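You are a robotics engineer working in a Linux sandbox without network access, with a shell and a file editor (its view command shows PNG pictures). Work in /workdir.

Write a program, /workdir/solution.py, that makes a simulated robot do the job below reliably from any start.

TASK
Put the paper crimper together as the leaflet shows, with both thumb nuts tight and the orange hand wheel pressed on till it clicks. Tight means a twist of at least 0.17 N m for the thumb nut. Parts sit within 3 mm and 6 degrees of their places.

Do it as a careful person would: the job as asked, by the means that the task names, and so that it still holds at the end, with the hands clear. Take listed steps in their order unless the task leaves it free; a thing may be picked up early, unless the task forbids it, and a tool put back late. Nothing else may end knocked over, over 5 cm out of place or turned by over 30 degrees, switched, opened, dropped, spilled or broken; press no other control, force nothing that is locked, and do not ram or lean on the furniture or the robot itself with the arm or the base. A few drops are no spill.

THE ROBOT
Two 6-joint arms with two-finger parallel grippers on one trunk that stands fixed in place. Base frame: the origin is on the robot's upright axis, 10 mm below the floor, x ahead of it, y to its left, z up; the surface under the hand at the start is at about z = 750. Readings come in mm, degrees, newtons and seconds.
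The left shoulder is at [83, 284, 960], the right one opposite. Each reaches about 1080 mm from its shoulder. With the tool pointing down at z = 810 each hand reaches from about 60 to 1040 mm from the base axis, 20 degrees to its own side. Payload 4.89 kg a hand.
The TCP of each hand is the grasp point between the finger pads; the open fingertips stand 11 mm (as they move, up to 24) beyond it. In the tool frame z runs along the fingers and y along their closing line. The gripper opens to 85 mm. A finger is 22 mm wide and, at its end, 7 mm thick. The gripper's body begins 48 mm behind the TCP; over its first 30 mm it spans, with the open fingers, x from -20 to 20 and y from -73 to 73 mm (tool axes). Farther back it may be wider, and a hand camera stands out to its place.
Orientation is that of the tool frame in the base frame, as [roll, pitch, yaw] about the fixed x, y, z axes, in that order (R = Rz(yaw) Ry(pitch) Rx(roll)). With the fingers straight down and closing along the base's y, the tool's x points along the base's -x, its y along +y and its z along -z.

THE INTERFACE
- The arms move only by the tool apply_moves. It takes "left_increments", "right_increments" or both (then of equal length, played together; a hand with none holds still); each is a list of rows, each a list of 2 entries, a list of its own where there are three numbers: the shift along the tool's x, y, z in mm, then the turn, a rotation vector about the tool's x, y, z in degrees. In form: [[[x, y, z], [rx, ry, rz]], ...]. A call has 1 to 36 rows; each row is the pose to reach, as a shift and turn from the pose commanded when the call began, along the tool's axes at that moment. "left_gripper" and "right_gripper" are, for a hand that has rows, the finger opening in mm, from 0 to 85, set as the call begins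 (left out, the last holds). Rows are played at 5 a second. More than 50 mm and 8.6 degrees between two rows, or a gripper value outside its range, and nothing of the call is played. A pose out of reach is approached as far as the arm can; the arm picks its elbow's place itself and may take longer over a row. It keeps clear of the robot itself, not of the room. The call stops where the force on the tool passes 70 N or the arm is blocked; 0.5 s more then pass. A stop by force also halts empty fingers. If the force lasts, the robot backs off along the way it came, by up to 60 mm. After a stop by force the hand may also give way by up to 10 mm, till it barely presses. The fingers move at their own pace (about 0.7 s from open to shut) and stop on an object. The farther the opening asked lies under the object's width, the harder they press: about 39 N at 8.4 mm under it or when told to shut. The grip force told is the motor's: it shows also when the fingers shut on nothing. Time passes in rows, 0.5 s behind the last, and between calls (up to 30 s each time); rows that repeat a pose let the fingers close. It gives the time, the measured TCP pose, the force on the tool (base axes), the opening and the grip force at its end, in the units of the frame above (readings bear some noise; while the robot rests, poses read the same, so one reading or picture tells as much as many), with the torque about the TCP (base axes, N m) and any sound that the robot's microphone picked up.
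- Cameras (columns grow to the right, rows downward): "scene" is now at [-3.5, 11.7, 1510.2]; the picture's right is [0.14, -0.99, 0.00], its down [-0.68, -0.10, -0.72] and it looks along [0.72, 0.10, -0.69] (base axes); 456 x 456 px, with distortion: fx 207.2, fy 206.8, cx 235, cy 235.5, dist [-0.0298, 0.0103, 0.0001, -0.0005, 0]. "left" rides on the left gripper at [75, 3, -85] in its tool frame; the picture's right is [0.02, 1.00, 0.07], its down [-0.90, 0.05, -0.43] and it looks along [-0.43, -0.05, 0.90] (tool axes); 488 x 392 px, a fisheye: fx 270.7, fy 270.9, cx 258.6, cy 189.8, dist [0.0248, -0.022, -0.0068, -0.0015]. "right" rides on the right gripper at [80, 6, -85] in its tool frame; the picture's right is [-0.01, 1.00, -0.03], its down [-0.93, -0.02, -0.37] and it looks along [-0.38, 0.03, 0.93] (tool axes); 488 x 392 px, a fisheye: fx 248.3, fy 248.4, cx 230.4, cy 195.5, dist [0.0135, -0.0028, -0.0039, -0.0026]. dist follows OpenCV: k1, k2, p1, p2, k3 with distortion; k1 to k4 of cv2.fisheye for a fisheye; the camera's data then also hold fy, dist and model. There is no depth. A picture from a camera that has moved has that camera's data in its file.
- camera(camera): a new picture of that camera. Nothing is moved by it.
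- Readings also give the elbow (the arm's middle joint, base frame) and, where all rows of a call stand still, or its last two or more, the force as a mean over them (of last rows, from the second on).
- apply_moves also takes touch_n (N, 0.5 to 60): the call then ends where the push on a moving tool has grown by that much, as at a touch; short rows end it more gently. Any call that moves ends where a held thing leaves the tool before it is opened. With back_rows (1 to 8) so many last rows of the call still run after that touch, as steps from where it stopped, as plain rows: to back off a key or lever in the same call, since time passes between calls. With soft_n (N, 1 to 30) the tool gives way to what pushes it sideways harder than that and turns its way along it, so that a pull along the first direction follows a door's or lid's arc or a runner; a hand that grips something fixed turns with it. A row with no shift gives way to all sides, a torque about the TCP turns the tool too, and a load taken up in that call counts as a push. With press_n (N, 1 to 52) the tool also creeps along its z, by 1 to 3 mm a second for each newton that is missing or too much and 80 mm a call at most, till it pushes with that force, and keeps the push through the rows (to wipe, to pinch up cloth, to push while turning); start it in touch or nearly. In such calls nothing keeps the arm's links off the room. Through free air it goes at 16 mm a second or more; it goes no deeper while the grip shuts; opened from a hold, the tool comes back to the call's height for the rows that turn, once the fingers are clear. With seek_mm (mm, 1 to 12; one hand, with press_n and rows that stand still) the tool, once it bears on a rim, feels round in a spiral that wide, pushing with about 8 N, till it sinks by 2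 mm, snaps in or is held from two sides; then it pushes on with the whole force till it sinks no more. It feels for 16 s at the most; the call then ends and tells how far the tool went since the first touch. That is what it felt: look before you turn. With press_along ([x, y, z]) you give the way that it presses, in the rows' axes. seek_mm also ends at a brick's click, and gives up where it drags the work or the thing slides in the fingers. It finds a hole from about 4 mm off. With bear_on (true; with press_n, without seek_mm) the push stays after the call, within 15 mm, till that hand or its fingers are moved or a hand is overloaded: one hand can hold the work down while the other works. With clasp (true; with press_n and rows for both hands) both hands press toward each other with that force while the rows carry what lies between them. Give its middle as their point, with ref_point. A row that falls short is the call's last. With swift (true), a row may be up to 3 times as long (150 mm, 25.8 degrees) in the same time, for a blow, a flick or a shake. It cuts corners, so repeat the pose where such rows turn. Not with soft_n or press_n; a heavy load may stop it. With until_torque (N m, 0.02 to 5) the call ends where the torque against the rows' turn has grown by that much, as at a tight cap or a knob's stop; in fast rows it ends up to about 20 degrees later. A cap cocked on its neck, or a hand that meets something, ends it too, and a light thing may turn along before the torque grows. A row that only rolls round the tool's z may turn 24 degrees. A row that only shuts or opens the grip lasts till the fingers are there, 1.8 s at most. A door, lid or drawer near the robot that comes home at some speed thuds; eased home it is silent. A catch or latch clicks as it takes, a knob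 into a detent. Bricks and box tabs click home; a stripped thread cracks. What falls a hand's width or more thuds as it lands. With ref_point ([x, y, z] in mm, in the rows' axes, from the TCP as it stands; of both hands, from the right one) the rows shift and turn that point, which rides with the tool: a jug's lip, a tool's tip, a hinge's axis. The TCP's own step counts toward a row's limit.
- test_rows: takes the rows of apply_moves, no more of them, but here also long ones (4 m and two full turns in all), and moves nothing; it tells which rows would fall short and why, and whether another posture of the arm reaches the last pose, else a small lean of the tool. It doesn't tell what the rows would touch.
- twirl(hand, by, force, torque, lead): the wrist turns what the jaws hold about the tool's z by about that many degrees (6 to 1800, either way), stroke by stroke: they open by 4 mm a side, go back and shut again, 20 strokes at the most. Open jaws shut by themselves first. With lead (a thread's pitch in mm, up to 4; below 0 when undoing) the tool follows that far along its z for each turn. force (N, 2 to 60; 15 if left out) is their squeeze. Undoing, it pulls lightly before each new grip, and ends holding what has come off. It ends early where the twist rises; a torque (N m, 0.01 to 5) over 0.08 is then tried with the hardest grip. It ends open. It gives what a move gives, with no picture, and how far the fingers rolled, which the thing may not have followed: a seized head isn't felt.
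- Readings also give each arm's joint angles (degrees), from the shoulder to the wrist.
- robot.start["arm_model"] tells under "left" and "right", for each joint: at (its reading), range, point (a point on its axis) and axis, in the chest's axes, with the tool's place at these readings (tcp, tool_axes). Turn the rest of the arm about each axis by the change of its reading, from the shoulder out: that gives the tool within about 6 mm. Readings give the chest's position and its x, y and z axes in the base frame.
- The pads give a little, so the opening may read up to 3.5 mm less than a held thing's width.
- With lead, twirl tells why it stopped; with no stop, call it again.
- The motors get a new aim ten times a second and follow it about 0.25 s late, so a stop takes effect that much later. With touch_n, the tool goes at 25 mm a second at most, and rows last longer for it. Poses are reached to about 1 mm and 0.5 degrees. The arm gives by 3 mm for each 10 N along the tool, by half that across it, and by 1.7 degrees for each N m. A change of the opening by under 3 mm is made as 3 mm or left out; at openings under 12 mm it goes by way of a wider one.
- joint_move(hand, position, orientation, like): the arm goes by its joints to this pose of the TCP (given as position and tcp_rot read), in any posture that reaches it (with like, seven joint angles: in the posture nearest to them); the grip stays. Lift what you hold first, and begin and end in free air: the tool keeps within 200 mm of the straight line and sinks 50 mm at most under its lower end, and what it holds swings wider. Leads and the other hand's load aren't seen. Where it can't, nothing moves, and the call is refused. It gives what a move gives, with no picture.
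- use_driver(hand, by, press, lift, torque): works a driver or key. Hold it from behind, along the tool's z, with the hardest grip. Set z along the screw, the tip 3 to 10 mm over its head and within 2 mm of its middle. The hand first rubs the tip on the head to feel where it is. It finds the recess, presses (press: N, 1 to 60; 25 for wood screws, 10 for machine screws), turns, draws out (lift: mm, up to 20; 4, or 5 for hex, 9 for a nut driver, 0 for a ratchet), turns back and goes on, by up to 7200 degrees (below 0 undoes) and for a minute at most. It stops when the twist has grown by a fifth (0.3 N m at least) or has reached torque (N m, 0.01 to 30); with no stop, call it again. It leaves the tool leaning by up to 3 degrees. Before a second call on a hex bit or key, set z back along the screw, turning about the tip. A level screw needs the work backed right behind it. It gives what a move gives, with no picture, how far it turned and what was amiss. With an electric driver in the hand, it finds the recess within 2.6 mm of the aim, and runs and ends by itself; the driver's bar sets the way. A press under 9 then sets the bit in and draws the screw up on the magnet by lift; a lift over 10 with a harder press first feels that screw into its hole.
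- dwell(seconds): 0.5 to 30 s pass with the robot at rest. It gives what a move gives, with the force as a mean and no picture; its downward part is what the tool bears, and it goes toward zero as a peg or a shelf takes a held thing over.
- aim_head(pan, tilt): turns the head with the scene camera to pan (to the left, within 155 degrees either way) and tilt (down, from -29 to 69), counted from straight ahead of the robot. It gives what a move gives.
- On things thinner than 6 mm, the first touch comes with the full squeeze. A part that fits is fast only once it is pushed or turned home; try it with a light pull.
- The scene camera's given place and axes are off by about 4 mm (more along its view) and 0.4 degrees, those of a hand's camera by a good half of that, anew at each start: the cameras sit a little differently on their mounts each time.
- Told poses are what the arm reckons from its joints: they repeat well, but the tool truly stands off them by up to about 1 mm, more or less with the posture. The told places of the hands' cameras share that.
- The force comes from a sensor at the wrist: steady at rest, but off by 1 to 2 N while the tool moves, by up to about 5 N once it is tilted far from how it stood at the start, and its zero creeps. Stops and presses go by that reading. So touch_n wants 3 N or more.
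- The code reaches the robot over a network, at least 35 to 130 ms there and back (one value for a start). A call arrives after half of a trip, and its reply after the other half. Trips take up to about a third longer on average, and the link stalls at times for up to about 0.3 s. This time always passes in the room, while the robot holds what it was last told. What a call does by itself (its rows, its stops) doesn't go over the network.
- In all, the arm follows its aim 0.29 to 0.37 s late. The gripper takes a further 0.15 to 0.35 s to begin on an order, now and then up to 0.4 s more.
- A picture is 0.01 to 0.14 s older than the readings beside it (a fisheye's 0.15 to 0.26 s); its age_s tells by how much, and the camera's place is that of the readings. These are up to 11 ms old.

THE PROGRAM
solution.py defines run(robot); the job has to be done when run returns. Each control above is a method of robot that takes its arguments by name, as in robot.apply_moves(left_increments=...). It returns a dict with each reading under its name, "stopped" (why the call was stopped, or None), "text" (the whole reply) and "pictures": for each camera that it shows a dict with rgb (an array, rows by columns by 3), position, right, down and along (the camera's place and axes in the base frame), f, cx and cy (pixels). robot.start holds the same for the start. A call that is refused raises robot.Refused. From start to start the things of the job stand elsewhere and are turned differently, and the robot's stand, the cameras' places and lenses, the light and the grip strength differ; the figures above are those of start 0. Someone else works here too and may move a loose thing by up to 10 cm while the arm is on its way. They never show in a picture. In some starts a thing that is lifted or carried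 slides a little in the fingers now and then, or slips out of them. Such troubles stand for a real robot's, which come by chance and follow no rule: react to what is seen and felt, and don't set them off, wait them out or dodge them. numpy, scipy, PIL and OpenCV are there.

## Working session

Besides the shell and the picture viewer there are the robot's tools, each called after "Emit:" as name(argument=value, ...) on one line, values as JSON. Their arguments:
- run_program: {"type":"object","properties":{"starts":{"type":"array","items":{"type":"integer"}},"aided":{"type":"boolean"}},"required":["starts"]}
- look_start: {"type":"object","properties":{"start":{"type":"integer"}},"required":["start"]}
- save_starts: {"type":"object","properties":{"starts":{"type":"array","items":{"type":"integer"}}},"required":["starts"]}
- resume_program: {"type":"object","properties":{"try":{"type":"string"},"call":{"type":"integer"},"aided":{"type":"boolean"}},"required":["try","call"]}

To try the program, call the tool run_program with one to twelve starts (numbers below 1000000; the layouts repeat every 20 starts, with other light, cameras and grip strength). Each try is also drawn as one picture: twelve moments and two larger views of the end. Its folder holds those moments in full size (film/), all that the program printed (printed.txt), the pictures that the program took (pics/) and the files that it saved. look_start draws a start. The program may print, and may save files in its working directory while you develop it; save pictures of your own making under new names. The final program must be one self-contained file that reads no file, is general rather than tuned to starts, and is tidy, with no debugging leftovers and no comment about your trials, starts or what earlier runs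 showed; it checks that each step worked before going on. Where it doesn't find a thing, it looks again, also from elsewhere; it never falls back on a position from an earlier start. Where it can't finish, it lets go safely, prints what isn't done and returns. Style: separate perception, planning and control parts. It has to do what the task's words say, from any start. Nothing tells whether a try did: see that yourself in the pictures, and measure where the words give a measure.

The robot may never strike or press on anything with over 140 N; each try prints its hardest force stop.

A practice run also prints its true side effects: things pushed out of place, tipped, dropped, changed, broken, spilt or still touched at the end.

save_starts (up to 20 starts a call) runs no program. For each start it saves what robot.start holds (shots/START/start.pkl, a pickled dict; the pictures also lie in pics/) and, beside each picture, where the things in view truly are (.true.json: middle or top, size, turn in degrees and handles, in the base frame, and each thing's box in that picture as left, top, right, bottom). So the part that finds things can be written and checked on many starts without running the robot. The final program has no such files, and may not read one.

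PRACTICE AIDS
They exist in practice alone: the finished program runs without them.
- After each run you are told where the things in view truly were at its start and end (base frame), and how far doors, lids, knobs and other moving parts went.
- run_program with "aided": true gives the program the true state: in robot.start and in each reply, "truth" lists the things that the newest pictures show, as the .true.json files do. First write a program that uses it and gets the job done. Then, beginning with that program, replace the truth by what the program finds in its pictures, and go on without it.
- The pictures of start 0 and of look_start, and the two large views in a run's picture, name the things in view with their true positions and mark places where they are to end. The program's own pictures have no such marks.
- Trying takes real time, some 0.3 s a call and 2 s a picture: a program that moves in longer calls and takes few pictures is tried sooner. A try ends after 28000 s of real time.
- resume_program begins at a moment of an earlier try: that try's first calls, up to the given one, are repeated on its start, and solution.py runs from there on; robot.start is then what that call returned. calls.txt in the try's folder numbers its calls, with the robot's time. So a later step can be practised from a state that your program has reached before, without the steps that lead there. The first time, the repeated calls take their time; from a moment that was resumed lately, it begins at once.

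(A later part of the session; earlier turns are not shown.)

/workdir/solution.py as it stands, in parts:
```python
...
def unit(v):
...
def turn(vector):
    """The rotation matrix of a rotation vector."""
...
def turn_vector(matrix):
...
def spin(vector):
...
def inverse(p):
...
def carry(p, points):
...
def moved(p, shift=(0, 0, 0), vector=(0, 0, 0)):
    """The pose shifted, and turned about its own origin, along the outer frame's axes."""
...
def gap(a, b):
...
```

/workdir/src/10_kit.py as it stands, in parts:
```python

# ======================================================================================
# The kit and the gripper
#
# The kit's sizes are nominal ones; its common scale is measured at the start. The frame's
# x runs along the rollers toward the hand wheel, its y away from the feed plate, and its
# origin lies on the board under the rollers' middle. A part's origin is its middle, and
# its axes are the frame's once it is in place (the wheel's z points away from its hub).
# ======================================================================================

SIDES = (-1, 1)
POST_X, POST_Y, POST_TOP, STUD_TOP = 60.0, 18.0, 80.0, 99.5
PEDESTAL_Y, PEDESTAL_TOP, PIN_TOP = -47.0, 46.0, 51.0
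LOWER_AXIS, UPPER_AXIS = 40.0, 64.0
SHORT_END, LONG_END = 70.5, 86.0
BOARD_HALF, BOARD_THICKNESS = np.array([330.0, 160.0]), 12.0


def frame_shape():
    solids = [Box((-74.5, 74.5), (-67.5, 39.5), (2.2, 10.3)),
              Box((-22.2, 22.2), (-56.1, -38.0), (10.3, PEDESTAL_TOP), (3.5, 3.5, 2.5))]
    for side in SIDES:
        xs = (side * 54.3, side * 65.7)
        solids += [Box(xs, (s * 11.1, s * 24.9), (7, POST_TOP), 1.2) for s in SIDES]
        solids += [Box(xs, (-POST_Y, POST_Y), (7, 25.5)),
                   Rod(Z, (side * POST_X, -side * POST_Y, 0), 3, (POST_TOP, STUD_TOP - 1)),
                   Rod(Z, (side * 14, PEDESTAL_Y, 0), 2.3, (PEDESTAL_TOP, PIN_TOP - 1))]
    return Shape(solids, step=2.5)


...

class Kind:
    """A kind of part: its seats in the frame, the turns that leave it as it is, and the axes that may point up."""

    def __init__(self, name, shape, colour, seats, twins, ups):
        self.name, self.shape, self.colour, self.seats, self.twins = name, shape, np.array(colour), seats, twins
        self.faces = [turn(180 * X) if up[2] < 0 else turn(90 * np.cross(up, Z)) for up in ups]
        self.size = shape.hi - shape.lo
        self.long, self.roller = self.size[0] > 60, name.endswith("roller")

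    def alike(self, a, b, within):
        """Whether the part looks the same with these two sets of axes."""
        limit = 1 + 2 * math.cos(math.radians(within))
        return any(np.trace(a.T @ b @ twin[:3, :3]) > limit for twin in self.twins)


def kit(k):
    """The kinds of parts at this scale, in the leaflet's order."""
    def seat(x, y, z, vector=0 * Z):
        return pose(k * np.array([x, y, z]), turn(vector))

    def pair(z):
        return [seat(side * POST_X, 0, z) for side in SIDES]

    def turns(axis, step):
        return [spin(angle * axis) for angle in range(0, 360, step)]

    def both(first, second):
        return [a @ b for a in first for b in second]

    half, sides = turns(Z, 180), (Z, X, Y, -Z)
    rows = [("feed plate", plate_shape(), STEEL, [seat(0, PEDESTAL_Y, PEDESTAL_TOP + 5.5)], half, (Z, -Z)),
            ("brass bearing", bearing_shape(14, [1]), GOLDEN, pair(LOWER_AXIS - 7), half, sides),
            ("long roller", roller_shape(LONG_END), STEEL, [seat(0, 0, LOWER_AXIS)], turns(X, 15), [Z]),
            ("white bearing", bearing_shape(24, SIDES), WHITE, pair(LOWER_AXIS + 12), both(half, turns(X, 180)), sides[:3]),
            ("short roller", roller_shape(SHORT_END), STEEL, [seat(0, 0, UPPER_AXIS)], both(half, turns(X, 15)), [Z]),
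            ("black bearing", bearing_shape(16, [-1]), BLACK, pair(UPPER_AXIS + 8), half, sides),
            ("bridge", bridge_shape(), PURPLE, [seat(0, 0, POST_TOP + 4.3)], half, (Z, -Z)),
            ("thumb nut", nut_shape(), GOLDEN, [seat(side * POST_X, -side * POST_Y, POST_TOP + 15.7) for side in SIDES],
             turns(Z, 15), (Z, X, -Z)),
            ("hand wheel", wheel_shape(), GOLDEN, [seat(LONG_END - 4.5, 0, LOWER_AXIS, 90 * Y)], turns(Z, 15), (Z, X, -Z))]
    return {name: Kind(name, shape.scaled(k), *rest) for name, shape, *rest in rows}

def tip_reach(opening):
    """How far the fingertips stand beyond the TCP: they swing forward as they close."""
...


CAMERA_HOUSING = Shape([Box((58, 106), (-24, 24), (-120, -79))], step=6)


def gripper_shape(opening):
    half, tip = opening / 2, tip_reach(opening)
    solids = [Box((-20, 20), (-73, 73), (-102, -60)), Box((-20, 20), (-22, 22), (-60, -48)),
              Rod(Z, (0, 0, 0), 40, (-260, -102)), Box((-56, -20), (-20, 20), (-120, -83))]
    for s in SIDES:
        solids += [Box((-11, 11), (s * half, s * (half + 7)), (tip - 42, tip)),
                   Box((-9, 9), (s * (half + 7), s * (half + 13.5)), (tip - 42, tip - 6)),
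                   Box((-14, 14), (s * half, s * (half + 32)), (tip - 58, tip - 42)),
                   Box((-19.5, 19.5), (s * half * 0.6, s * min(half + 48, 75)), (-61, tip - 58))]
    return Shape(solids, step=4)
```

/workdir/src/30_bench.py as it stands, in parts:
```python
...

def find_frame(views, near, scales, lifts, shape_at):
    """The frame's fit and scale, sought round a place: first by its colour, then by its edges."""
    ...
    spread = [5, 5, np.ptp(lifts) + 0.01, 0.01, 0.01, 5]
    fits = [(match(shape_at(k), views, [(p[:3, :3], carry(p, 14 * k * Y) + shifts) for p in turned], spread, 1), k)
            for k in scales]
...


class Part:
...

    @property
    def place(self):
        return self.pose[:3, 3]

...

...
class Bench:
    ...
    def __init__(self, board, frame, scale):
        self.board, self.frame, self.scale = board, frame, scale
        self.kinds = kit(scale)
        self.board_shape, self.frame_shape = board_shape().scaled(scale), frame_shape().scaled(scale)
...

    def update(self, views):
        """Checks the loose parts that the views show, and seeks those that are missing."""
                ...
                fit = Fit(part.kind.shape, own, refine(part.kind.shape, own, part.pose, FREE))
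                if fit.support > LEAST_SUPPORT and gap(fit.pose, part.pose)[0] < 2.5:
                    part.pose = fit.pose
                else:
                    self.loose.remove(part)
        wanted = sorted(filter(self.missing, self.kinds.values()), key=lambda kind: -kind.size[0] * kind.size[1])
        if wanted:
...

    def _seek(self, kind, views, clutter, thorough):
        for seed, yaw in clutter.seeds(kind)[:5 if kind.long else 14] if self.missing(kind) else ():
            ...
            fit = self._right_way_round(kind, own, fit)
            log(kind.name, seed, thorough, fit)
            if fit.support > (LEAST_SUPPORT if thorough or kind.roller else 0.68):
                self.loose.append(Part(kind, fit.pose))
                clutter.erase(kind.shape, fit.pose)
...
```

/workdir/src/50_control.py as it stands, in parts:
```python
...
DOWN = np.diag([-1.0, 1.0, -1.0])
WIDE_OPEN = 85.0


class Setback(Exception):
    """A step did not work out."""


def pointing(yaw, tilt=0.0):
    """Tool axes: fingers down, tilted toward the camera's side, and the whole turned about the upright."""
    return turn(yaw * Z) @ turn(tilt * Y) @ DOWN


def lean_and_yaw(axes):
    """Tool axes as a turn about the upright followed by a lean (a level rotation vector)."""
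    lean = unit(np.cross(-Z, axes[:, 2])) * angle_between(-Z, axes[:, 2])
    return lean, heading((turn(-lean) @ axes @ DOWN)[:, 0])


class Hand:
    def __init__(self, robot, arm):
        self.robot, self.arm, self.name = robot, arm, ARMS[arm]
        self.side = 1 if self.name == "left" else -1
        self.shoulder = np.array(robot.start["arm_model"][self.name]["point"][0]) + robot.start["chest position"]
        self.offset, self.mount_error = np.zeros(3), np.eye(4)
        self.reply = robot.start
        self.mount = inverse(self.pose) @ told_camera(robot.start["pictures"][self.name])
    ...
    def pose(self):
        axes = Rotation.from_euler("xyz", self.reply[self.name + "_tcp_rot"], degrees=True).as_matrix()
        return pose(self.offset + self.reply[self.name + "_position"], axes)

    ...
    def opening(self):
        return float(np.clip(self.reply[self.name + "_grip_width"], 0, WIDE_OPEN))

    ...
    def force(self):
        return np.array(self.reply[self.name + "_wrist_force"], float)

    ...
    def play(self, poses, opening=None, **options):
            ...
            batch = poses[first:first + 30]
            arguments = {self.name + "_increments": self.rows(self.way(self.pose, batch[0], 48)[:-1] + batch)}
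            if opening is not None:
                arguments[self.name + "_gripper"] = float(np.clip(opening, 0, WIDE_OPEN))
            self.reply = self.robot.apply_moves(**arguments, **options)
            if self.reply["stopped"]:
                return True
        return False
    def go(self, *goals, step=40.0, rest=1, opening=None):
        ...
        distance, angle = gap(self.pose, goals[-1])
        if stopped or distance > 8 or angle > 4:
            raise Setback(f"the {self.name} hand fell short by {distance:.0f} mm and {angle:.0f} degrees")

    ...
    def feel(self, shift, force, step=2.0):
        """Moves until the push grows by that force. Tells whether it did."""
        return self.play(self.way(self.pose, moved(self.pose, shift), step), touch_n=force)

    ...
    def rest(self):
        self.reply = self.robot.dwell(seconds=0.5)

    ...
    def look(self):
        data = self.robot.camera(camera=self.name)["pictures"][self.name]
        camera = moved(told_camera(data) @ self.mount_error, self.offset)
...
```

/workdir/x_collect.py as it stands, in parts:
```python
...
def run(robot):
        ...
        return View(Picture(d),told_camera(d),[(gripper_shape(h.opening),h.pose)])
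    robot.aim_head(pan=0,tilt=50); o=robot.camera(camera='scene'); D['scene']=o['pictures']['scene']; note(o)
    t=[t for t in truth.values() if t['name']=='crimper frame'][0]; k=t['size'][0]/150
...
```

View /workdir/v/a.png

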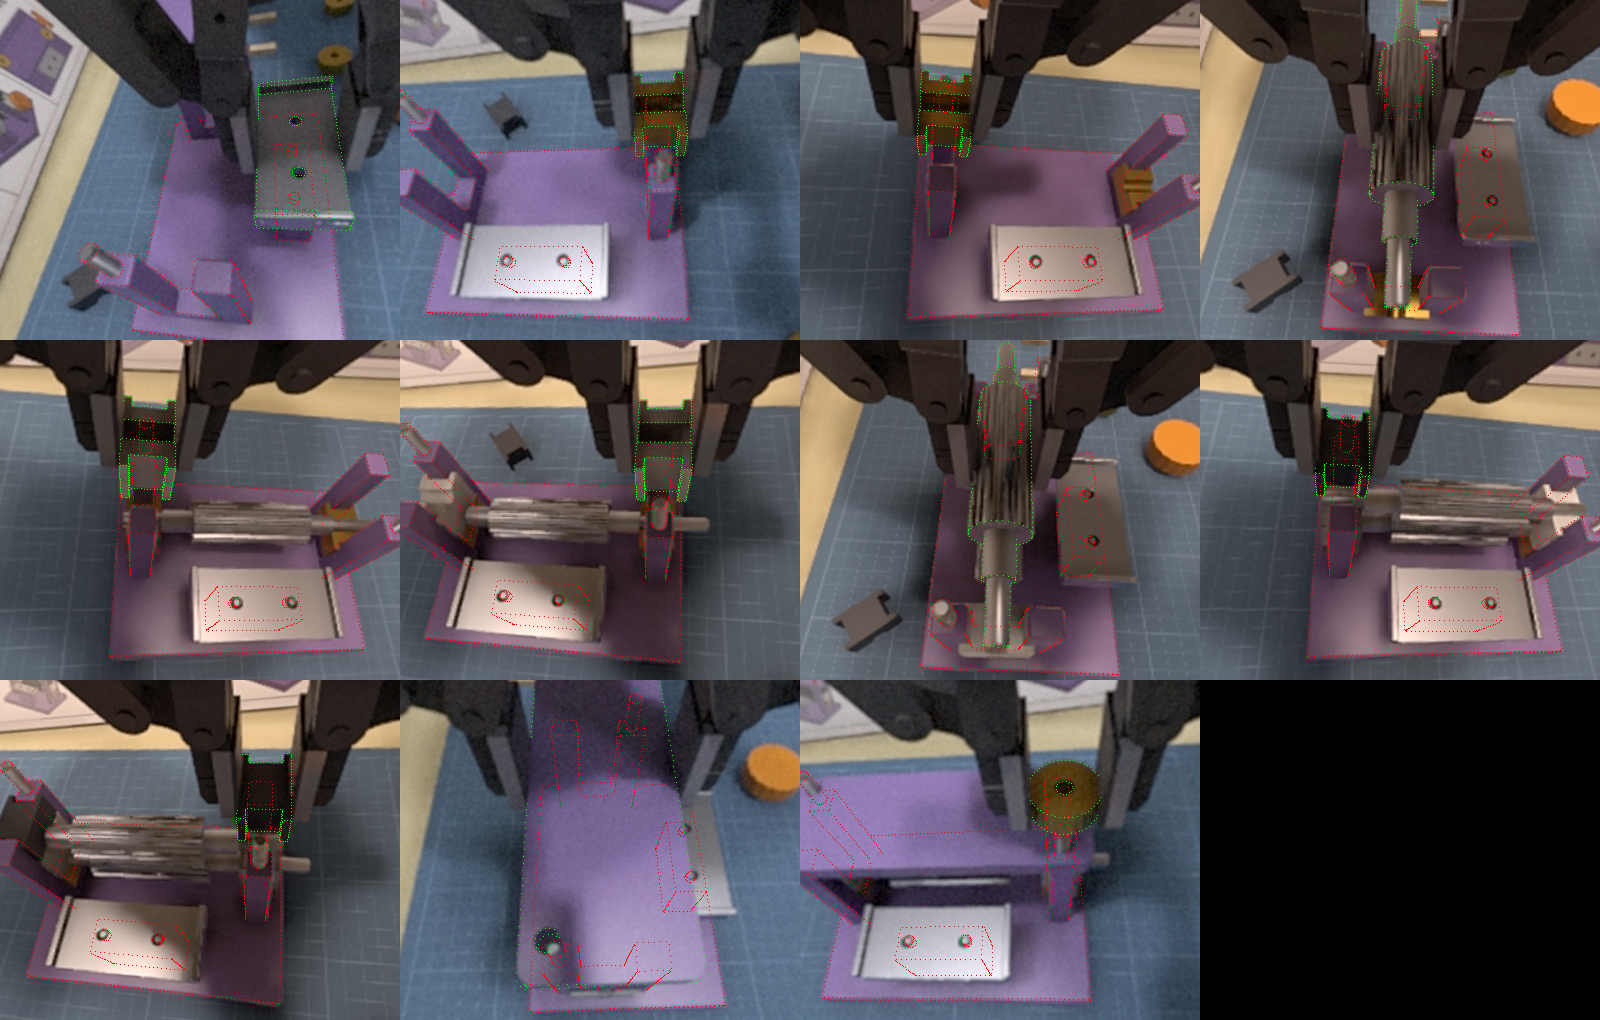

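```bash
cd /workdir && python3 - <<'E'
p='src/10_kit.py'; s=open(p).read()
s=s.replace("2.3, (PEDESTAL_TOP, PIN_TOP - 1))","1.6, (PEDESTAL_TOP, PIN_TOP - 0.5))").replace("-47.0, 46.0, 51.0","-47.0, 46.0, 52.0").replace("(2.2, 10.3))","(2.1, 10.6))").replace("(10.3, PED","(10.6, PED").replace("(7, POST_TOP), 1.2)","(7, POST_TOP), 1.5)")
a=s.index('class Kind:'); b=s.index('def tip_reach')
s=s[:a]+'''class Kind:
    """A kind of part.

    seats: its poses in the frame; lead: how far from a seat it first meets the frame, coming along `way`;
    twins: the turns that leave it as it is; ups: its axes that may point up at rest, the right one first;
    pinches: its axes along which fingers can close, the one that suits the seat first.
    """

    def __init__(self, name, shape, colour, seats, lead, twins, ups, pinches, way=-Z):
        self.name, self.shape, self.colour, self.seats, self.lead = name, shape, np.array(colour), seats, lead
        self.twins, self.pinches, self.way = twins, pinches, way
        self.faces = [turn(180 * X) if up[2] < 0 else turn(90 * np.cross(up, Z)) for up in ups]
        self.size = shape.hi - shape.lo
        self.long, self.roller = self.size[0] > 60, name.endswith("roller")

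    def alike(self, a, b):
        """Whether the part looks the same with these two sets of axes."""
        return any(np.trace(a.T @ b @ twin[:3, :3]) > 2.9997 for twin in self.twins)


def kit(k):
    """The kinds of parts at this scale, in the leaflet's order."""
    def seat(x, y, z, vector=0 * Z):
        return pose(k * np.array([x, y, z]), turn(vector))

    def turns(axis, step):
        return [spin(angle * axis) for angle in range(0, 360, step)]

    def bearing(name, colour, foot, height, grooves):
        twins = [a @ b for a in turns(Z, 180) for b in turns(X, 360 // len(grooves))]
        return Kind(name + " bearing", bearing_shape(height, grooves).scaled(k), colour,
                    [seat(side * POST_X, 0, foot + height / 2) for side in SIDES], k * (POST_TOP - foot),
                    twins, (Z, X, Y, -Z), (X, Y))

    def roller(name, end, axis):
        twins = [a @ b for a in turns(Z, 180 if end == SHORT_END else 360) for b in turns(X, 15)]
        return Kind(name + " roller", roller_shape(end).scaled(k), STEEL, [seat(0, 0, axis)], 6 * k, twins, [Z], [Y])

    return [Kind("feed plate", plate_shape().scaled(k), STEEL, [seat(0, PEDESTAL_Y, PEDESTAL_TOP + 5.5)],
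                 k * (PIN_TOP - PEDESTAL_TOP), turns(Z, 180), (Z, Y, -Z), (Y, X)),
            bearing("brass", GOLDEN, LOWER_AXIS - 14, 14, [1]),
            roller("long", LONG_END, LOWER_AXIS),
            bearing("white", WHITE, LOWER_AXIS, 24, SIDES),
            roller("short", SHORT_END, UPPER_AXIS),
            bearing("black", BLACK, UPPER_AXIS, 16, [-1]),
            Kind("bridge", bridge_shape().scaled(k), PURPLE, [seat(0, 0, POST_TOP + 4.3)],
                 k * (STUD_TOP - POST_TOP), turns(Z, 180), (Z, -Z), [Y]),
            Kind(NUT, nut_shape().scaled(k), GOLDEN, [seat(s * POST_X, -s * POST_Y, POST_TOP + 15.5) for s in SIDES],
                 k * (STUD_TOP - POST_TOP - 8.3), turns(Z, 15), (Z, X, -Z), [Y]),
            Kind(WHEEL, wheel_shape().scaled(k), GOLDEN, [seat(LONG_END - 2, 0, LOWER_AXIS, 90 * Y)],
                 12 * k, turns(Z, 15), (Z, X, -Z), [Y], -X)]


'''+s[b:]
s=s.replace("SIDES = (-1, 1)\n",'SIDES = (-1, 1)\nNUT, WHEEL = "thumb nut", "hand wheel"\n')
a=s.index('CAMERA_HOUSING =')
s=s[:a]+'''def gripper_shape(opening):
    half, tip = opening / 2, tip_reach(opening)
    solids = [Box((-20, 20), (-73, 73), (-102, -60)), Box((-20, 20), (-22, 22), (-60, -48)),
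              Rod(Z, (0, 0, 0), 40, (-200, -102)), Box((-56, -20), (-20, 20), (-120, -83))]
    for s in SIDES:
        solids += [Box((-11, 11), (s * half, s * (half + 7)), (tip - 42, tip)),
                   Box((-9, 9), (s * (half + 7), s * (half + 13.5)), (tip - 42, tip - 6)),
                   Box((-14, 14), (s * half, s * (half + 32)), (tip - 58, tip - 42)),
                   Box((-19.5, 19.5), (s * half * 0.6, s * min(half + 48, 75)), (-61, tip - 58))]
    return Shape(solids)


@functools.lru_cache(maxsize=None)
def hand_shape(opening):
    """The gripper with its camera and the wrist."""
    return Shape(gripper_shape(opening).solids + [Box((58, 106), (-24, 24), (-120, -79)),
                                                  Rod(Z, (0, 0, 0), 70, (-330, -200))], step=5)
'''
open(p,'w').write(s)

p='src/30_bench.py'; s=open(p).read()
s=s.replace("self.kinds.values()","self.kinds").replace("def find_frame(views, near, scales, lifts, shape_at):","def find_frame(views, near, scales, lifts):").replace("match(shape_at(k), views, [","match(frame_shape().scaled(k), views,\n                   [")
s=s.replace('''                if fit.support > LEAST_SUPPORT and gap(fit.pose, part.pose)[0] < 2.5:
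                    part.pose = fit.pose
''','''                nearest = Fit(part.kind.shape, own[:1], fit.pose)
                log('check', part, fit, nearest)
                if min(fit.support, nearest.support + 0.07) > LEAST_SUPPORT and gap(fit.pose, part.pose)[0] < 3:
                    part.pose = self._bedded(part.kind, own, fit.pose)
''').replace("Part(kind, fit.pose))","Part(kind, self._bedded(kind, own, fit.pose)))").replace("log(kind.name, seed, thorough, fit)","log('seek', kind, seed, thorough, fit)")
s=s.replace('''    def _seek(''','''    def _bedded(self, kind, views, place):
        """The pose laid flat on the board or the table, where it is all but that."""
        axes = place[:3, :3]
        up = max(np.vstack([axes.T, -axes.T]), key=lambda axis: axis[2])
        axes = turn(unit(np.cross(up, Z)) * angle_between(up, Z)) @ axes
        flat = pose(self.resting(kind.shape, axes, place[None, :3, 3])[0], axes)
        if np.abs(carry(flat - place, kind.shape.skin)).max() > 2.0:
            return place
        return refine(kind.shape, views, flat, LEVEL, (2, 1.5))

    def _seek(''')
s=s.replace('''    def update(self, views):''','''    def track_frame(self, views):
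        """Takes the frame's pose anew. Tells whether the views show it."""
        blocked = [view.past(self.assembly()[1:]) for view in views]
        fit = Fit(self.frame_shape, blocked, refine(self.frame_shape, blocked, self.frame, LEVEL, (5, 3, 2, 2, 1.5)))
        if fit.support < 0.55:
            found, _ = find_frame(views, self.frame[:3, 3], [self.scale], [0])
            if found is not None:
                blocked = [view.past((kind.shape, found.pose @ seat) for kind, seat in self.fitted) for view in views]
                found = Fit(self.frame_shape, blocked, refine(self.frame_shape, blocked, found.pose, LEVEL))
                fit = max(fit, found, key=lambda f: f.support)
        log('frame', self, fit)
        if fit.support > LEAST_SUPPORT:
            self.frame = fit.pose
        return fit.support > LEAST_SUPPORT

    def is_seated(self, kind, seat, views):
        """Whether the views show such a part in this seat."""
        others = [(self.frame_shape, self.frame)] + [(k.shape, self.frame @ s) for k, s in self.fitted if s is not seat]
        views = [view.past(others) for view in views]
        fit = Fit(kind.shape, views, refine(kind.shape, views, self.frame @ seat, [1, 1, 0.5, 1, 1, 2]))
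        distance, angle = gap(fit.pose, self.frame @ seat)
        log('seated', kind, fit, distance, angle)
        return fit.support > 0.42 and distance < 2.5 and angle < 5

    def update(self, views):''')
open(p,'w').write(s)

p='src/50_control.py'; s=open(p).read()
a=s.index('ARMS ='); b=s.index('class Hand:')
geo=s[s.index('def pointing'):b]
s=s[:a]+'''WIDE_OPEN = 85.0
GIVE = np.array([0.15, 0.15, 0.3])  # mm that an arm yields per newton along its tool's axes


class Link:
    """The robot, with its latest readings and all that it has heard."""

    def __init__(self, robot):
        self.robot, self.readings, self.sounds = robot, robot.start, []

    def do(self, action, **arguments):
        """Tells whether the robot stopped before the action's end."""
        try:
            self.readings = getattr(self.robot, action)(**arguments)
        except self.robot.Refused as refusal:
            raise Setback(f"the robot refused: {refusal}") from refusal
        if self.readings.get("heard"):
            self.sounds.append(str(self.readings["heard"]))
        return bool(self.readings["stopped"])

    def picture(self, camera):
        return self.robot.camera(camera=camera)["pictures"][camera]


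'''+s[b:]
a=s.index('    def __init__(self, robot, arm)'); b=s.index('    @property\n    def pose')
s=s[:a]+'''    def __init__(self, link, arm):
        self.link, self.arm = link, arm
        self.name, self.side = (("left", 1), ("right", -1))[arm]
        start = link.robot.start
        self.shoulder = np.array(start["arm_model"][self.name]["point"][0]) + start["chest position"]
        self.offset, self.mount_error = np.zeros(3), np.eye(4)
        self.mount = inverse(self.pose) @ told_camera(start["pictures"][self.name])

    def reading(self, name):
        return np.array(self.link.readings[f"{self.name}_{name}"], float)

'''+s[b:]
s=s.replace('self.reply[self.name + "_tcp_rot"]','self.reading("tcp_rot")').replace('self.reply[self.name + "_position"]','self.reading("position")').replace('self.reply[self.name + "_grip_width"]','self.reading("grip_width")').replace('np.array(self.reply[self.name + "_wrist_force"], float)','self.reading("wrist_force")')
s=s.replace('''            self.reply = self.robot.apply_moves(**arguments, **options)
            if self.reply["stopped"]:
''','''            if self.link.do("apply_moves", **arguments, **options):
''').replace('self.reply = self.robot.dwell(seconds=0.5)','self.link.do("dwell", seconds=0.5)').replace('self.robot.camera(camera=self.name)["pictures"][self.name]','self.link.picture(self.name)')
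s=s.replace('''        if stopped or distance > 8 or angle > 4:
''','''        if stopped:
            raise Setback(f"the {self.name} hand was stopped: {self.link.readings['stopped']}")
        if distance > 8 or angle > 4:
''')
s=s.replace("return self.play(self.way(self.pose, moved(self.pose, shift), step), touch_n=force)","goal = moved(self.pose, shift)\n        return self.play(self.way(self.pose, goal, step) + [goal], touch_n=force)")
open(p,'w').write(s)
open('src/40_planning.py','w').write('''

# ======================================================================================
# Planning: how to take a part, and where to lay it down
# ======================================================================================

DOWN = np.diag([-1.0, 1.0, -1.0])
HOVER = 55.0
RELEASE = 7.0
MOST_LEAN = 62.0


class Setback(Exception):
    """A step did not work out."""


'''+geo+'''def lean_of(tool):
    return angle_between(tool[:3, 2], -Z)


def backed(tool, distance):
    return tool @ pose(-distance * Z)


class Grip:
    """A way to hold a part: the tool's pose in the part's axes, and the width between the fingers."""

    def __init__(self, kind, pinch, flip, tilt, depth, aside):
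        self.width = float(kind.size @ pinch)
        axes = pointing(heading(pinch) - 90 + flip, tilt)
        self.tool = pose(axes @ (aside, 0, depth - tip_reach(self.width)), axes)
        self.cost = abs(aside) * (0.25 if kind.long else 0.6) - 0.7 * depth


def grips(kind, pinches, flips, tilts, asides):
    deepest = 3 if kind.name in (NUT, WHEEL) else 7
    depths = [depth for depth in (7, 5, 3, 1.5, 0, -1.5) if (4 if kind.roller else -2) < depth <= deepest]
    return [Grip(kind, *choice) for choice in itertools.product(pinches, flips, tilts, depths, asides)]


class Pick:
    """A grip on a part where it lies; for a part to be laid down again, also the tool's pose there."""

    def __init__(self, part, twin, grip, cost):
        self.part, self.pose, self.grip, self.cost = part, part.pose @ twin, grip, cost
        self.tool = self.pose @ grip.tool
        self.opening, self.goal = None, None


class Room:
    """How much room a hand has among the things on the bench."""

    def __init__(self, bench, but=None):
        self.bench = bench
        self.points = np.vstack([carry(place, shape.skin) for shape, place in bench.bodies(but)]
                                + [carry(bench.board, rest.skin(3)) for rest in bench.board_shape.solids[1:]])

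    def around(self, tool, opening):
        shape = hand_shape(round(opening))
        skin = carry(inverse(self.bench.board) @ tool, shape.skin)
        height = skin[:, 2] + BOARD_THICKNESS * self.bench.scale
        # The leaflet stands behind the board and leans back.
        before_leaflet = BOARD_HALF[1] * self.bench.scale + 10 + 0.62 * np.maximum(height, 60) - skin[:, 1]
        room = min(height.min(), before_leaflet.min(), self.bench.board_shape.solids[0].distance(skin).min())
        return room if room < 0 else min(room, shape.distance(carry(inverse(tool), self.points)).min())

    def on_the_way(self, tool, opening):
        room = math.inf
        for distance in (0, 20, HOVER):
            room = room if room < 0 else min(room, self.around(backed(tool, distance), opening))
        return room

    def free_spots(self, side):
        """Places on the board near its middle or toward that side, the most open ones first."""
        xs, ys = -side * fenced(0, 250, 15) if side else fenced(-60, 60, 15), fenced(-125, 40, 15)
        spots = carry(self.bench.board, self.bench.scale * lattice(xs, ys, [0]).reshape(-1, 3))
        reach = np.linalg.norm(spots[:, None, :2] - self.points[None, ::3, :2], axis=-1)
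        return spots[np.argsort(-(reach - 0.5 * (self.points[::3, 2] - spots[0, 2])).min(1))]


class Planner:
    def __init__(self, bench):
        self.bench = bench
        self.tried = []

    def within_reach(self, hand, tool):
        outward = unit((tool[:3, 3] - hand.shoulder) * (1, 1, 0))
        return lean_of(tool) < MOST_LEAN and tool[:3, 2] @ outward > -0.6 and abs(hand.wrist_turn(tool)) < 160

    def for_seat(self, hand, part, seat):
        """The best pick with which the hand can also bring the part into its seat, if there is one."""
        kind, room = part.kind, Room(self.bench, part)
        flips, tilts = ([0], [-25]) if kind.name == WHEEL else ([0, 180], [0])
        asides = (0, -10, 10, -20, 20) if kind.long else (0,)
        picks = []
        for grip in grips(kind, kind.pinches[:1], flips, tilts, asides):
            tool = self.bench.frame @ seat @ grip.tool
            spare = room.on_the_way(tool, grip.width + RELEASE)
            if spare > 1.0 and abs(hand.wrist_turn(tool)) < 160:
                cost = grip.cost + 1.2 * max(3.5 - spare, 0) + abs(hand.wrist_turn(tool)) / 50
                picks += [Pick(part, twin, grip, cost) for twin in kind.twins]
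        return self._best(hand, room, picks, lambda pick: True)

    def for_laying(self, hand, part, side):
        """The best pick with which to lay the part on a free spot, nearer to its right way up, if there is one."""
        kind, room = part.kind, Room(self.bench, part)
        asides = (0, -12, 12, -24, 24) if kind.long else (0, -4, 4, -8, 8)
        upright = max((part.pose @ twin)[2, 2] for twin in kind.twins)
        for face in kind.faces:
            if face[2, 2] < min(upright + 0.3, 0.9):
                continue
            choice = [grip for grip in grips(kind, kind.pinches, (0, 180), range(0, 360, 15), asides)
                      if lean_of(pose(axes=face) @ grip.tool) < MOST_LEAN]
            picks = [Pick(part, twin, grip, grip.cost + lean_of(pose(axes=face) @ grip.tool) / 10)
                     for grip in choice for twin in kind.twins]
            goal = functools.lru_cache(None)(lambda grip: self.laying(hand, room, kind, face, grip.tool, grip.width, side))
            pick = self._best(hand, room, picks, lambda pick: goal(pick.grip) is not None)
            if pick is not None:
                pick.goal = goal(pick.grip)
                return pick
        return None

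    def laying(self, hand, room, kind, face, hold, width, side):
        """A tool pose that sets a part, held so, on this face on a free spot, if there is one."""
        for spot in room.free_spots(side)[:12:3]:
            lying = pose(self.bench.resting(kind.shape, face, spot[None])[0], self.bench.board[:3, :3] @ face)
            places = [moved(lying, vector=yaw * Z) for yaw in range(0, 360, 30)]
            for place in sorted(places, key=lambda p: abs(hand.wrist_turn(p @ hold))):
                if (self.within_reach(hand, place @ hold) and room.on_the_way(place @ hold, width + RELEASE) > 1.0
                        and kind.shape.distance(carry(inverse(place), room.points)).min() > 6
                        and self.bench.past_edge(carry(place, kind.shape.skin)).max() < 0):
                    return place @ hold
        return None

    def _best(self, hand, room, picks, acceptable):
        picks = [pick for pick in picks if pick.tool[2, 2] < -0.4 and self.within_reach(hand, pick.tool)]
        for pick in picks:
            pick.cost += lean_of(pick.tool) / 8 + abs(hand.wrist_turn(pick.tool)) / 100
            pick.cost += 2 * (np.trace(hand.pose[:3, :3].T @ pick.tool[:3, :3]) < 2.97)
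            pick.cost += 4 * sum(max(gap(pick.tool, tool)) < 6 for tool in self.tried)
        best, least = None, math.inf
        for pick in sorted(picks, key=lambda pick: pick.cost):
            if pick.cost >= least:
                break
            for slack in (14, 9, 5):
                opening = min(pick.grip.width + slack, 85)
                spare = min(room.around(pick.tool, pick.grip.width), room.on_the_way(pick.tool, opening))
                cost = pick.cost + 1.2 * max(3 - spare, 0) + (14 - slack) / 5
                if spare > 0.7 and cost < least and acceptable(pick):
                    best, least, pick.opening = pick, cost, opening
        return best
''')
E
cat > src/60_job.py <<'E'


# ======================================================================================
# The job
# ======================================================================================

TABLE_HEIGHT = 755.0
TRAVEL_HEIGHT = 165.0
MOST_TRIES = 9


class Load:
    """A part in a hand, with its pose in the tool's axes."""

    def __init__(self, hand, kind, held):
        self.hand, self.kind, self.held, self.width = hand, kind, held, hand.opening

    @property
    def pose(self):
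        return self.hand.pose @ self.held

    def tool_for(self, place):
        return place @ inverse(self.held)

    def check(self):
        if self.hand.opening < self.width - 3:
            raise Setback(f"the {self.kind.name} has left the fingers")

    def look(self):
        """A view past the part. The part's pose in the fingers is taken anew from it."""
        self.check()
        view, shape = self.hand.look(), self.kind.shape
        own = [view.relative_to(self.hand.pose)]
        fit = Fit(shape, own, refine(shape, own, self.held, [1.5, 0.3, 0.1, 0.2, 0.3, 0.3]))
        if fit.support < 0.62 or gap(fit.pose, self.held)[0] > 1.5:
            places = self.held[:3, 3] + lattice(fenced(-12, 12, 1), [0], fenced(-6, 12, 1.5)).reshape(-1, 3)
            trials = [(turn(angle * Y) @ self.held[:3, :3], places) for angle in fenced(-24, 24, 4)]
            slid = match(shape, own, trials, [3, 0.3, 3, 0.2, 5, 0.3])
            fit = slid if slid.support > fit.support + 0.02 else fit
        log('held', self, fit)
        if fit.support < 0.45:
            raise Setback(f"the {self.kind.name} does not sit in the fingers as it should")
        self.held = fit.pose
        return view.past([(shape, self.pose)])


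class Job:
    def __init__(self, robot):
        self.link = Link(robot)
        self.left, self.right = self.hands = [Hand(self.link, 0), Hand(self.link, 1)]
        self.bench = self.planner = self.load = None

    def run(self):
        self.take_stock()
        for kind in self.bench.kinds:
            for _ in kind.seats:
                self.persist(kind)
        self.clear_hands()

    # ---------------------------------------------------------------------- getting about

    def lifted(self, tool):
        return moved(tool, max(self.bench.board[2, 3] + TRAVEL_HEIGHT - tool[2, 3], 0) * Z)

    def travel(self, hand, goal, opening=None):
        """Goes up, across and down."""
        stops = [self.lifted(hand.pose), self.lifted(goal), goal]
        hand.go(*[b for a, b in zip([hand.pose] + stops, stops) if b is goal or max(gap(a, b)) > 1], rest=2, opening=opening)

    def park(self, hand):
        spot = pose(self.bench.board[:3, 3] + (-60, 320 * hand.side, 290), DOWN)
        if gap(hand.pose, spot)[0] > 10:
            self.travel(hand, spot)

    def make_way_for(self, hand):
        self.park(self.hands[1 - hand.arm])

    def clear_hands(self):
        for hand in sorted(self.hands, key=lambda h: h.pose[2, 3]):
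            self.park(hand)

    def hand_near(self, place):
        return self.left if place[1] > self.bench.board[1, 3] else self.right

    def look_at(self, hand, target, distance, yaw, tilt):
        axes = pointing(heading(self.bench.board[:3, 1]) + yaw * hand.side, tilt)
        self.travel(hand, self.lifted(hand.aiming(target, distance, axes)), WIDE_OPEN)
        return hand.look()

    def survey(self, hand, variant=0):
        """Views of this hand's half of the board."""
        spots = (((70, 85, 0, -5), (70, -125, 0, 0), (250, -125, 0, 15), (250, 85, 0, 0), (210, 70, -70, 0)),
                 ((40, 110, 70, -10), (40, -150, 70, 0), (200, -150, -70, 0), (330, -40, 30, -5), (200, 110, -70, -10)))
        return [self.look_at(hand, carry(self.bench.board, (-x * hand.side, y + 30, 0)), 290, yaw, tilt)
                for x, y, yaw, tilt in spots[variant]]

    # ---------------------------------------------------------------------- finding things

    def take_stock(self):
        """Finds the board and the frame, gauges the cameras on the frame, and finds the parts."""
        self.bench = Bench(*self.glance(), 1.0)
        self.clear_hands()
        calibration = None
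        for hand in self.hands:
            middle = self.bench.frame[:3, 3] + 40 * Z
            views = [self.look_at(hand, middle, *aim) for aim in ((230, -80, -20), (200, -30, 20), (260, 30, -25), (200, 80, 15))]
            if calibration is None:
                fit, scale = find_frame(views, self.bench.frame[:3, 3], (0.92, 0.97, 1.02), fenced(-20, 20, 4))
                if fit is None:
                    raise Setback("the frame is not to be seen")
                calibration = Calibration(fit.pose, scale)
            calibration.views += [(hand.arm, view) for view in views + self.survey(hand)]
            calibration.fit((5, 4, 3, 3, 2, 2))
            calibration.touches[hand.arm] = self.touch_pedestal(hand, calibration)
            self.park(hand)
        calibration.fit((2, 2, 1.5))
        for hand in self.hands:
            hand.offset, hand.mount_error = calibration.offsets[hand.arm], calibration.mount_error(hand.arm)
        views = [calibration.corrected(*entry) for entry in calibration.views]
        board = moved(self.bench.board, (calibration.frame[2, 3] - self.bench.board[2, 3]) * Z)
        board = refine(board_shape().scaled(calibration.scale), views, board, [30, 30, 0.01, 0.01, 0.01, 5], (16, 12, 8, 4, 2))
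        self.bench = Bench(board, calibration.frame, calibration.scale)
        self.planner = Planner(self.bench)
        log('cal', self, calibration)
        if not self.bench.track_frame(views):
            raise Setback("the frame's edges are not to be made out")
        self.bench.update(views)

    def glance(self):
        for pan, tilt in ((0, 50), (0, 40), (25, 50), (-25, 50)):
            self.link.do("aim_head", pan=pan, tilt=tilt)
            data = self.link.picture("scene")
            layout = rough_layout(View(Picture(data), told_camera(data)), TABLE_HEIGHT)
            if layout:
                return layout
        raise Setback("the board with the frame is not to be seen")

    def touch_pedestal(self, hand, calibration):
        top = carry(calibration.frame, calibration.scale * np.array([0, PEDESTAL_Y, PEDESTAL_TOP]))
        self.travel(hand, pose(top + (tip_reach(0) + 12) * Z, pointing(heading(calibration.frame[:3, 1]))), 0)
        if not hand.feel(-22 * Z, 4, 1.5):
            raise Setback("the frame's pedestal is not where it seemed to be")
        hand.play([moved(hand.pose, -Z)] * 2)
        return hand.pose[2, 3] - tip_reach(0)

    def find(self, kind):
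        """A loose part of this kind; if none is known, the hands look round."""
        for variant, hand in itertools.product((0, 1), sorted(self.hands, key=lambda h: h.pose[2, 3])):
            if any(part.kind is kind for part in self.bench.loose):
                break
            self.make_way_for(hand)
            views = self.survey(hand, variant)
            self.bench.track_frame(views)
            self.bench.update(views)
        for part in self.bench.loose:
            if part.kind is kind:
                return part
        raise Setback(f"no {kind.name} is to be seen")

    # ---------------------------------------------------------------------- one part

    def open_seats(self, kind):
        return [seat for seat in kind.seats if not any(seat is taken for _, taken in self.bench.fitted)]

    def persist(self, kind):
        """Fits one more part of this kind, starting over after setbacks."""
        done = len(self.bench.fitted)
        self.planner.tried.clear()
        for _ in range(MOST_TRIES):
            try:
                self.attempt(kind)
            except Setback as setback:
                print(f"{kind.name}: {setback}; trying again")
                self.recover()
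            if len(self.bench.fitted) > done:
                return
        raise Setback(f"the {kind.name} could not be fitted")

    def attempt(self, kind):
        """Brings a part into its seat or, if it lies awkwardly, to a better place."""
        part = self.find(kind)
        hand = self.right if kind.name == WHEEL and self.hand_near(part.place - 90 * Y) is self.right else self.hand_near(part.place)
        seat = min(self.open_seats(kind), key=lambda s: s[0, 3] * hand.side)
        self.make_way_for(hand)
        pick = self.approach(hand, part, seat)
        self.take(hand, pick)
        if pick.goal is not None:
            self.lay_down(pick.goal)
            return
        if kind.name == WHEEL:
            self.press_wheel_on(seat)
        elif kind.name == NUT:
            self.screw_nut_on(seat)
        else:
            self.insert(seat, 1.6)
            self.let_go()
        self.confirm(hand, kind, seat)

    def plan(self, hand, part, seat):
        handing_over = part.kind.name == WHEEL and hand is self.left
        pick = None if handing_over else self.planner.for_seat(hand, part, seat)
        pick = pick or self.planner.for_laying(hand, part, 0 if handing_over else hand.side)
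        if pick is None:
            raise Setback(f"there is no room to grip the {part.kind.name}")
        return pick

    def approach(self, hand, part, seat):
        """Looks at the part from close by, and ends with the open fingers over it."""
        for looks in range(3):
            pick = self.plan(hand, part, seat)
            hover = backed(pick.tool, HOVER)
            if looks and max(gap(hand.pose, hover)) < 14:
                return pick
            aside = pose(part.place, pointing(lean_and_yaw(hover[:3, :3])[1]))
            aside = min((aside @ pose((-30, 110 * side, 0)) for side in SIDES),
                        key=lambda p: np.linalg.norm(p[:3, 3] - carry(self.bench.board, (-120 * hand.side, -60, 0))))
            self.travel(hand, self.lifted(aside), WIDE_OPEN)
            views = [hand.look()]
            self.travel(hand, hover, pick.opening)
            views.append(hand.look())
            self.bench.update(views)
            if part not in self.bench.loose:
                raise Setback("it is not where it was")
        return self.plan(hand, part, seat)

    def take(self, hand, pick):
        kind = pick.part.kind
        self.planner.tried.append(pick.tool)
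        if max(gap(hand.pose, backed(pick.tool, HOVER))) > 14:
            self.travel(hand, backed(pick.tool, HOVER), pick.opening)
        hand.go(backed(pick.tool, HOVER - 15), opening=pick.opening)
        for distance in (8, 0):
            if hand.feel(backed(pick.tool, distance)[:3, 3] - hand.pose[:3, 3], 5, 5):
                raise Setback("the fingers met something")
        hand.grip(0)
        log('take', self, hand, pick)
        if not -3.5 < hand.opening - pick.grip.width < 1.5:
            hand.grip(pick.opening)
            raise Setback("the fingers did not close on it squarely")
        held = inverse(pick.grip.tool)
        held[[0, 2], 3] = (inverse(hand.pose) @ pick.pose)[[0, 2], 3]
        self.load = Load(hand, kind, held)
        self.bench.loose.remove(pick.part)
        hand.go(moved(hand.pose, 20 * Z), step=10)

    def let_go(self):
        self.load.hand.grip(self.load.width + RELEASE)
        self.load = None

    def lay_down(self, tool):
        load, hand = self.load, self.load.hand
        self.travel(hand, moved(tool, 20 * Z))
        load.check()
        hand.feel(-25 * Z, 4)
        self.bench.loose.append(Part(load.kind, load.pose))
        self.let_go()
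        hand.go(backed(hand.pose, 30), step=10)

    def sight_seat(self, seat, distance):
        """Holds the part that far before its seat, and measures both anew."""
        load, bench = self.load, self.bench

        def tool():
            return load.tool_for(bench.frame @ moved(seat, -distance * load.kind.way))

        views = []
        for place in (lambda: self.lifted(moved(tool(), 40 * Z)), tool):
            self.travel(load.hand, place())
            views.append(load.look())
            if not bench.track_frame(views):
                raise Setback("the frame is not where it was")

    def insert(self, seat, tolerance):
        """Brings the held part to its seat, or so near it; where it is held up, it tries a little to each side."""
        load, hand, kind = self.load, self.load.hand, self.load.kind
        self.sight_seat(seat, kind.lead + 16)
        goal, way = self.bench.frame @ seat, self.bench.frame[:3, :3] @ kind.way
        across = np.array([unit(np.cross(way, hand.pose[:3, 1])), hand.pose[:3, 1]])
        for nudge in ((0, 0), (1, 0), (-1, 0), (0, 1), (0, -1), (2, 0), (-2, 0)):
            tool = moved(load.tool_for(goal), 1.1 * np.array(nudge) @ across)
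            hand.settle(moved(tool, -(kind.lead + 4) * way))
            short = self.push_toward(tool, way, tolerance)
            log('insert', self, nudge, short)
            if short < tolerance:
                return
            hand.go(moved(hand.pose, (short - kind.lead - 4) * way), step=5)
        raise Setback("it does not go into its seat")

    def push_toward(self, tool, way, tolerance):
        """Pushes lightly for as long as the part gets on. Tells how far short of that tool pose it ends."""
        hand = self.load.hand
        short = (tool[:3, 3] - hand.pose[:3, 3]) @ way
        while True:
            hand.feel((short + 3) * way, 4)
            self.load.check()
            hand.play([moved(hand.pose, 1.5 * way)] * 2)
            before, short = short, (tool[:3, 3] - hand.pose[:3, 3]) @ way
            if short < tolerance or short > before - 0.7:
                return short

    def confirm(self, hand, kind, seat):
        """Draws the hand back, and sees that the part sits in its seat."""
        hand.go(moved(hand.pose, -(kind.lead + 20) * (self.bench.frame[:3, :3] @ kind.way)), step=15)
        if kind.name == WHEEL:
            self.left.go(moved(self.left.pose, -25 * self.bench.frame[:3, 0]), step=15)
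            self.park(self.left)
        self.travel(hand, self.lifted(hand.pose))
        if not self.see_seated(hand, kind, seat):
            raise Setback("it is not seen in its seat")

    def see_seated(self, hand, kind, seat):
        views = []
        for yaw in (-30, 50):
            views.append(self.look_at(hand, carry(self.bench.frame, seat[:3, 3] * 0.7), 200, yaw, 10))
            if self.bench.track_frame(views) and self.bench.is_seated(kind, seat, views):
                self.bench.fitted.append((kind, seat))
                return True
        return False

    # ---------------------------------------------------------------------- nuts and wheel

    def screw_nut_on(self, seat):
        hand, kind = self.load.hand, self.load.kind
        self.insert(seat, kind.lead - 3)
        centred = hand.pose @ pose(self.load.held[:3, 3] * (1, 1, 0))
        self.let_go()
        hand.settle(centred)
        for _ in range(6):
            if self.link.do("twirl", hand=hand.name, by=1800, lead=0.8, torque=0.06) and self.tighten(hand):
                return
        raise Setback("it does not come tight")

    def tighten(self, hand):
        """Turns the nut with a firm grip, bearing down so that the frame stays put. Tells whether it came tight."""
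        opening = hand.opening
        hand.go(moved(hand.pose, vector=(30 - hand.wrist_turn(hand.pose)) * Z), rest=2)
        idle, start = hand.reading("moment")[2], hand.pose
        hand.grip(0)
        hand.play([moved(hand.pose, -20 * GIVE[2] * share * Z) for share in (0.3, 0.7, 1, 1)])
        twist = 0.0
        while twist < 0.33 and gap(start, hand.pose)[1] < 40:
            hand.play([hand.pose @ spin(angle * Z) for angle in (1.5, 3, 3)])
            twist = hand.reading("moment")[2] - idle
            log('twist', gap(start, hand.pose)[1], twist, hand.force[2])
        hand.play([moved(hand.pose, 20 * GIVE[2] * Z)] * 2)
        hand.grip(opening)
        return twist > 0.24

    def press_wheel_on(self, seat):
        """Presses the wheel on with the right hand while the left fingertips back the shaft's other end."""
        frame, kind = self.bench.frame, self.load.kind
        end = pose(self.bench.scale * np.array([-SHORT_END, 0, LOWER_AXIS]), pointing(180, 60))
        self.travel(self.right, self.lifted(self.load.tool_for(frame @ moved(seat, 30 * X))))
        self.travel(self.left, frame @ moved(end, -12 * X) @ pose((-11, 0, -tip_reach(0))), 0)
        self.left.feel(16 * frame[:3, 0], 3, 1)
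        self.link.sounds.clear()
        self.insert(seat, kind.lead - 5)
        idle, steps = self.right.force, 0
        while not self.clicked() and (self.right.force - idle) @ frame[:3, 0] < 50 and steps < 18:
            self.squeeze(5)
            steps += 1
            log('press', self)
        self.squeeze(-(self.right.force - idle) @ frame[:3, 0] - 3)
        if not self.clicked():
            raise Setback("it did not click")
        self.let_go()

    def clicked(self):
        return any("snap" in sound or "click" in sound for sound in self.link.sounds)

    def squeeze(self, force):
        """Moves both hands toward each other along the shaft, by as much as they yield under this force."""
        rows = {}
        for hand in self.hands:
            shift = GIVE * (hand.side * force * self.bench.frame[:3, 0] @ hand.pose[:3, :3])
            rows[hand.name + "_increments"] = [[(share * shift).tolist(), [0, 0, 0]] for share in (0.5, 1, 1)]
        self.link.do("apply_moves", **rows)

    # ---------------------------------------------------------------------- after a setback

    def recover(self):
        """Lays down what is still held."""
        load = self.load
        if load is not None and load.hand.opening > 4:
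            room = Room(self.bench)
            tool = self.planner.laying(load.hand, room, load.kind, load.kind.faces[0], inverse(load.held), load.width, load.hand.side)
            self.lay_down(tool)
        self.load = None


def run(robot):
    Job(robot).run()
E
cat > dev.py <<'E'


import pickle,time,traceback
np.set_printoptions(precision=1,suppress=True,linewidth=200)
_f=open('dev.txt','w'); _print=print; G=dict(n=0,views=[],t=0)
def out(*a): _print('[%d]'%G['n'],*a,file=_f,flush=True)
def print(*a): _print('[%d]'%G['n'],*a); out('!!',*a)
def extra(o): return [l for l in o['text'].split('\n') if not l.startswith(('left_','right_','chest','head pan','t:')) and 'joints allow' not in l and 'changed by as much' not in l]
_do=Link.do
def do(self,action,**kw):
    G['n']+=1; r=_do(self,action,**kw); ex=extra(self.readings)
    if ex: out('  ',action,self.readings['t'],ex)
    return r
Link.do=do
_pic=Link.picture
def picture(self,c): G['n']+=1; return _pic(self,c)
Link.picture=picture
_look=Hand.look
def look(self):
    v=_look(self); j=G['job']; b=j.bench
    G['views'].append(dict(n=G['n'],arm=self.arm,pic={q:getattr(v.picture,q) for q in('rgb','focal','centre','dist','fisheye')},camera=v.camera,tool=self.pose,w=self.opening,state=state(j))); return v
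Hand.look=look
def state(j):
    b=j.bench
    return dict(board=b.board,frame=b.frame,scale=b.scale,loose=[(p.kind.name,p.pose) for p in b.loose],fitted=[(k.name,[s is x for x in k.seats].index(True)) for k,s in b.fitted],load=j.load and (j.load.hand.arm,j.load.kind.name,j.load.held,j.load.width),hands=[{q:getattr(h,q) for q in('arm','name','side','shoulder','offset','mount_error','mount')} for h in j.hands])
def dpose(a,b): return '%s %s'%(b[:3,3]-a[:3,3],turn_vector(b[:3,:3]@a[:3,:3].T))
def log(what,*a):
    if what=='check':
        p,f,n=a
        if min(f.support,n.support)<.58 or gap(f.pose,p.pose)[0]>2: out('  check',p.kind.name,p.place,'sup %.2f %.2f'%(f.support,n.support),dpose(p.pose,f.pose))
    elif what=='seek':
        k,seed,th,f=a
        if f.support>.45: out('  seek',k.name,f.pose[:3,3],int(th),'sup %.2f tilt %.0f'%(f.support,angle_between(f.pose[:3,2],Z)))
    elif what=='frame': b,f=a; out('  frame',carry(inverse(b.frame),f.pose[:3,3])[:2],'%.1f sup %.2f'%(turn_vector(f.pose[:3,:3]@b.frame[:3,:3].T)[2],f.support))
    elif what=='seated': out('  seated',a[0].name,'sup %.2f d %.1f a %.1f'%(a[1].support,a[2],a[3]))
    elif what=='held': out('  held',a[0].kind.name,dpose(a[0].held,a[1].pose),'sup %.2f w %.1f'%(a[1].support,a[0].hand.opening))
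    elif what=='cal': out('cal',a[1].frame[:3,3],'%.4f'%a[1].scale,a[1].mounts.ravel(),a[1].offsets[0],carry(inverse(a[1].frame),a[0].bench.board[:3,3]))
    elif what=='take': j,h,p=a; out('TAKE',p.part.kind.name,h.name,p.part.place,'lean %.0f'%lean_of(p.tool),'hold',inverse(p.grip.tool)[:3,3],'open %.0f w %.1f/%.1f'%(p.opening,h.opening,p.grip.width),'err',carry(inverse(p.tool),h.pose[:3,3]),'LAY' if p.goal is not None else '')
    elif what=='insert': out('  insert',a[0].load.kind.name,a[1],'short %.1f'%a[2],a[0].load.hand.force)
    elif what=='press': out('  press',a[0].right.force@a[0].bench.frame[:3,:3],a[0].left.force@a[0].bench.frame[:3,:3])
    else: out('  ',what,*['%.2f'%x if isinstance(x,float) else x for x in a])
_att=Job.attempt
def attempt(self,kind):
    G.setdefault('states',{})[G['n']]=state(self); out('ATTEMPT',kind.name,'t',self.link.readings['t'],'cpu %.0f'%time.process_time()); return _att(self,kind)
Job.attempt=attempt
_init=Job.__init__
def init(self,robot): _init(self,robot); G['job']=self
Job.__init__=init
_run=run
def run(robot):
    try: _run(robot)
    finally: pickle.dump(dict(views=G['views'],states=G.get('states')),open('log.pkl','wb'))
E
cat src/*.py dev.py > solution.py; python3 -c "exec(open('solution.py').read()); print(len(kit(1)))"
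```

```text
[0] 9
```

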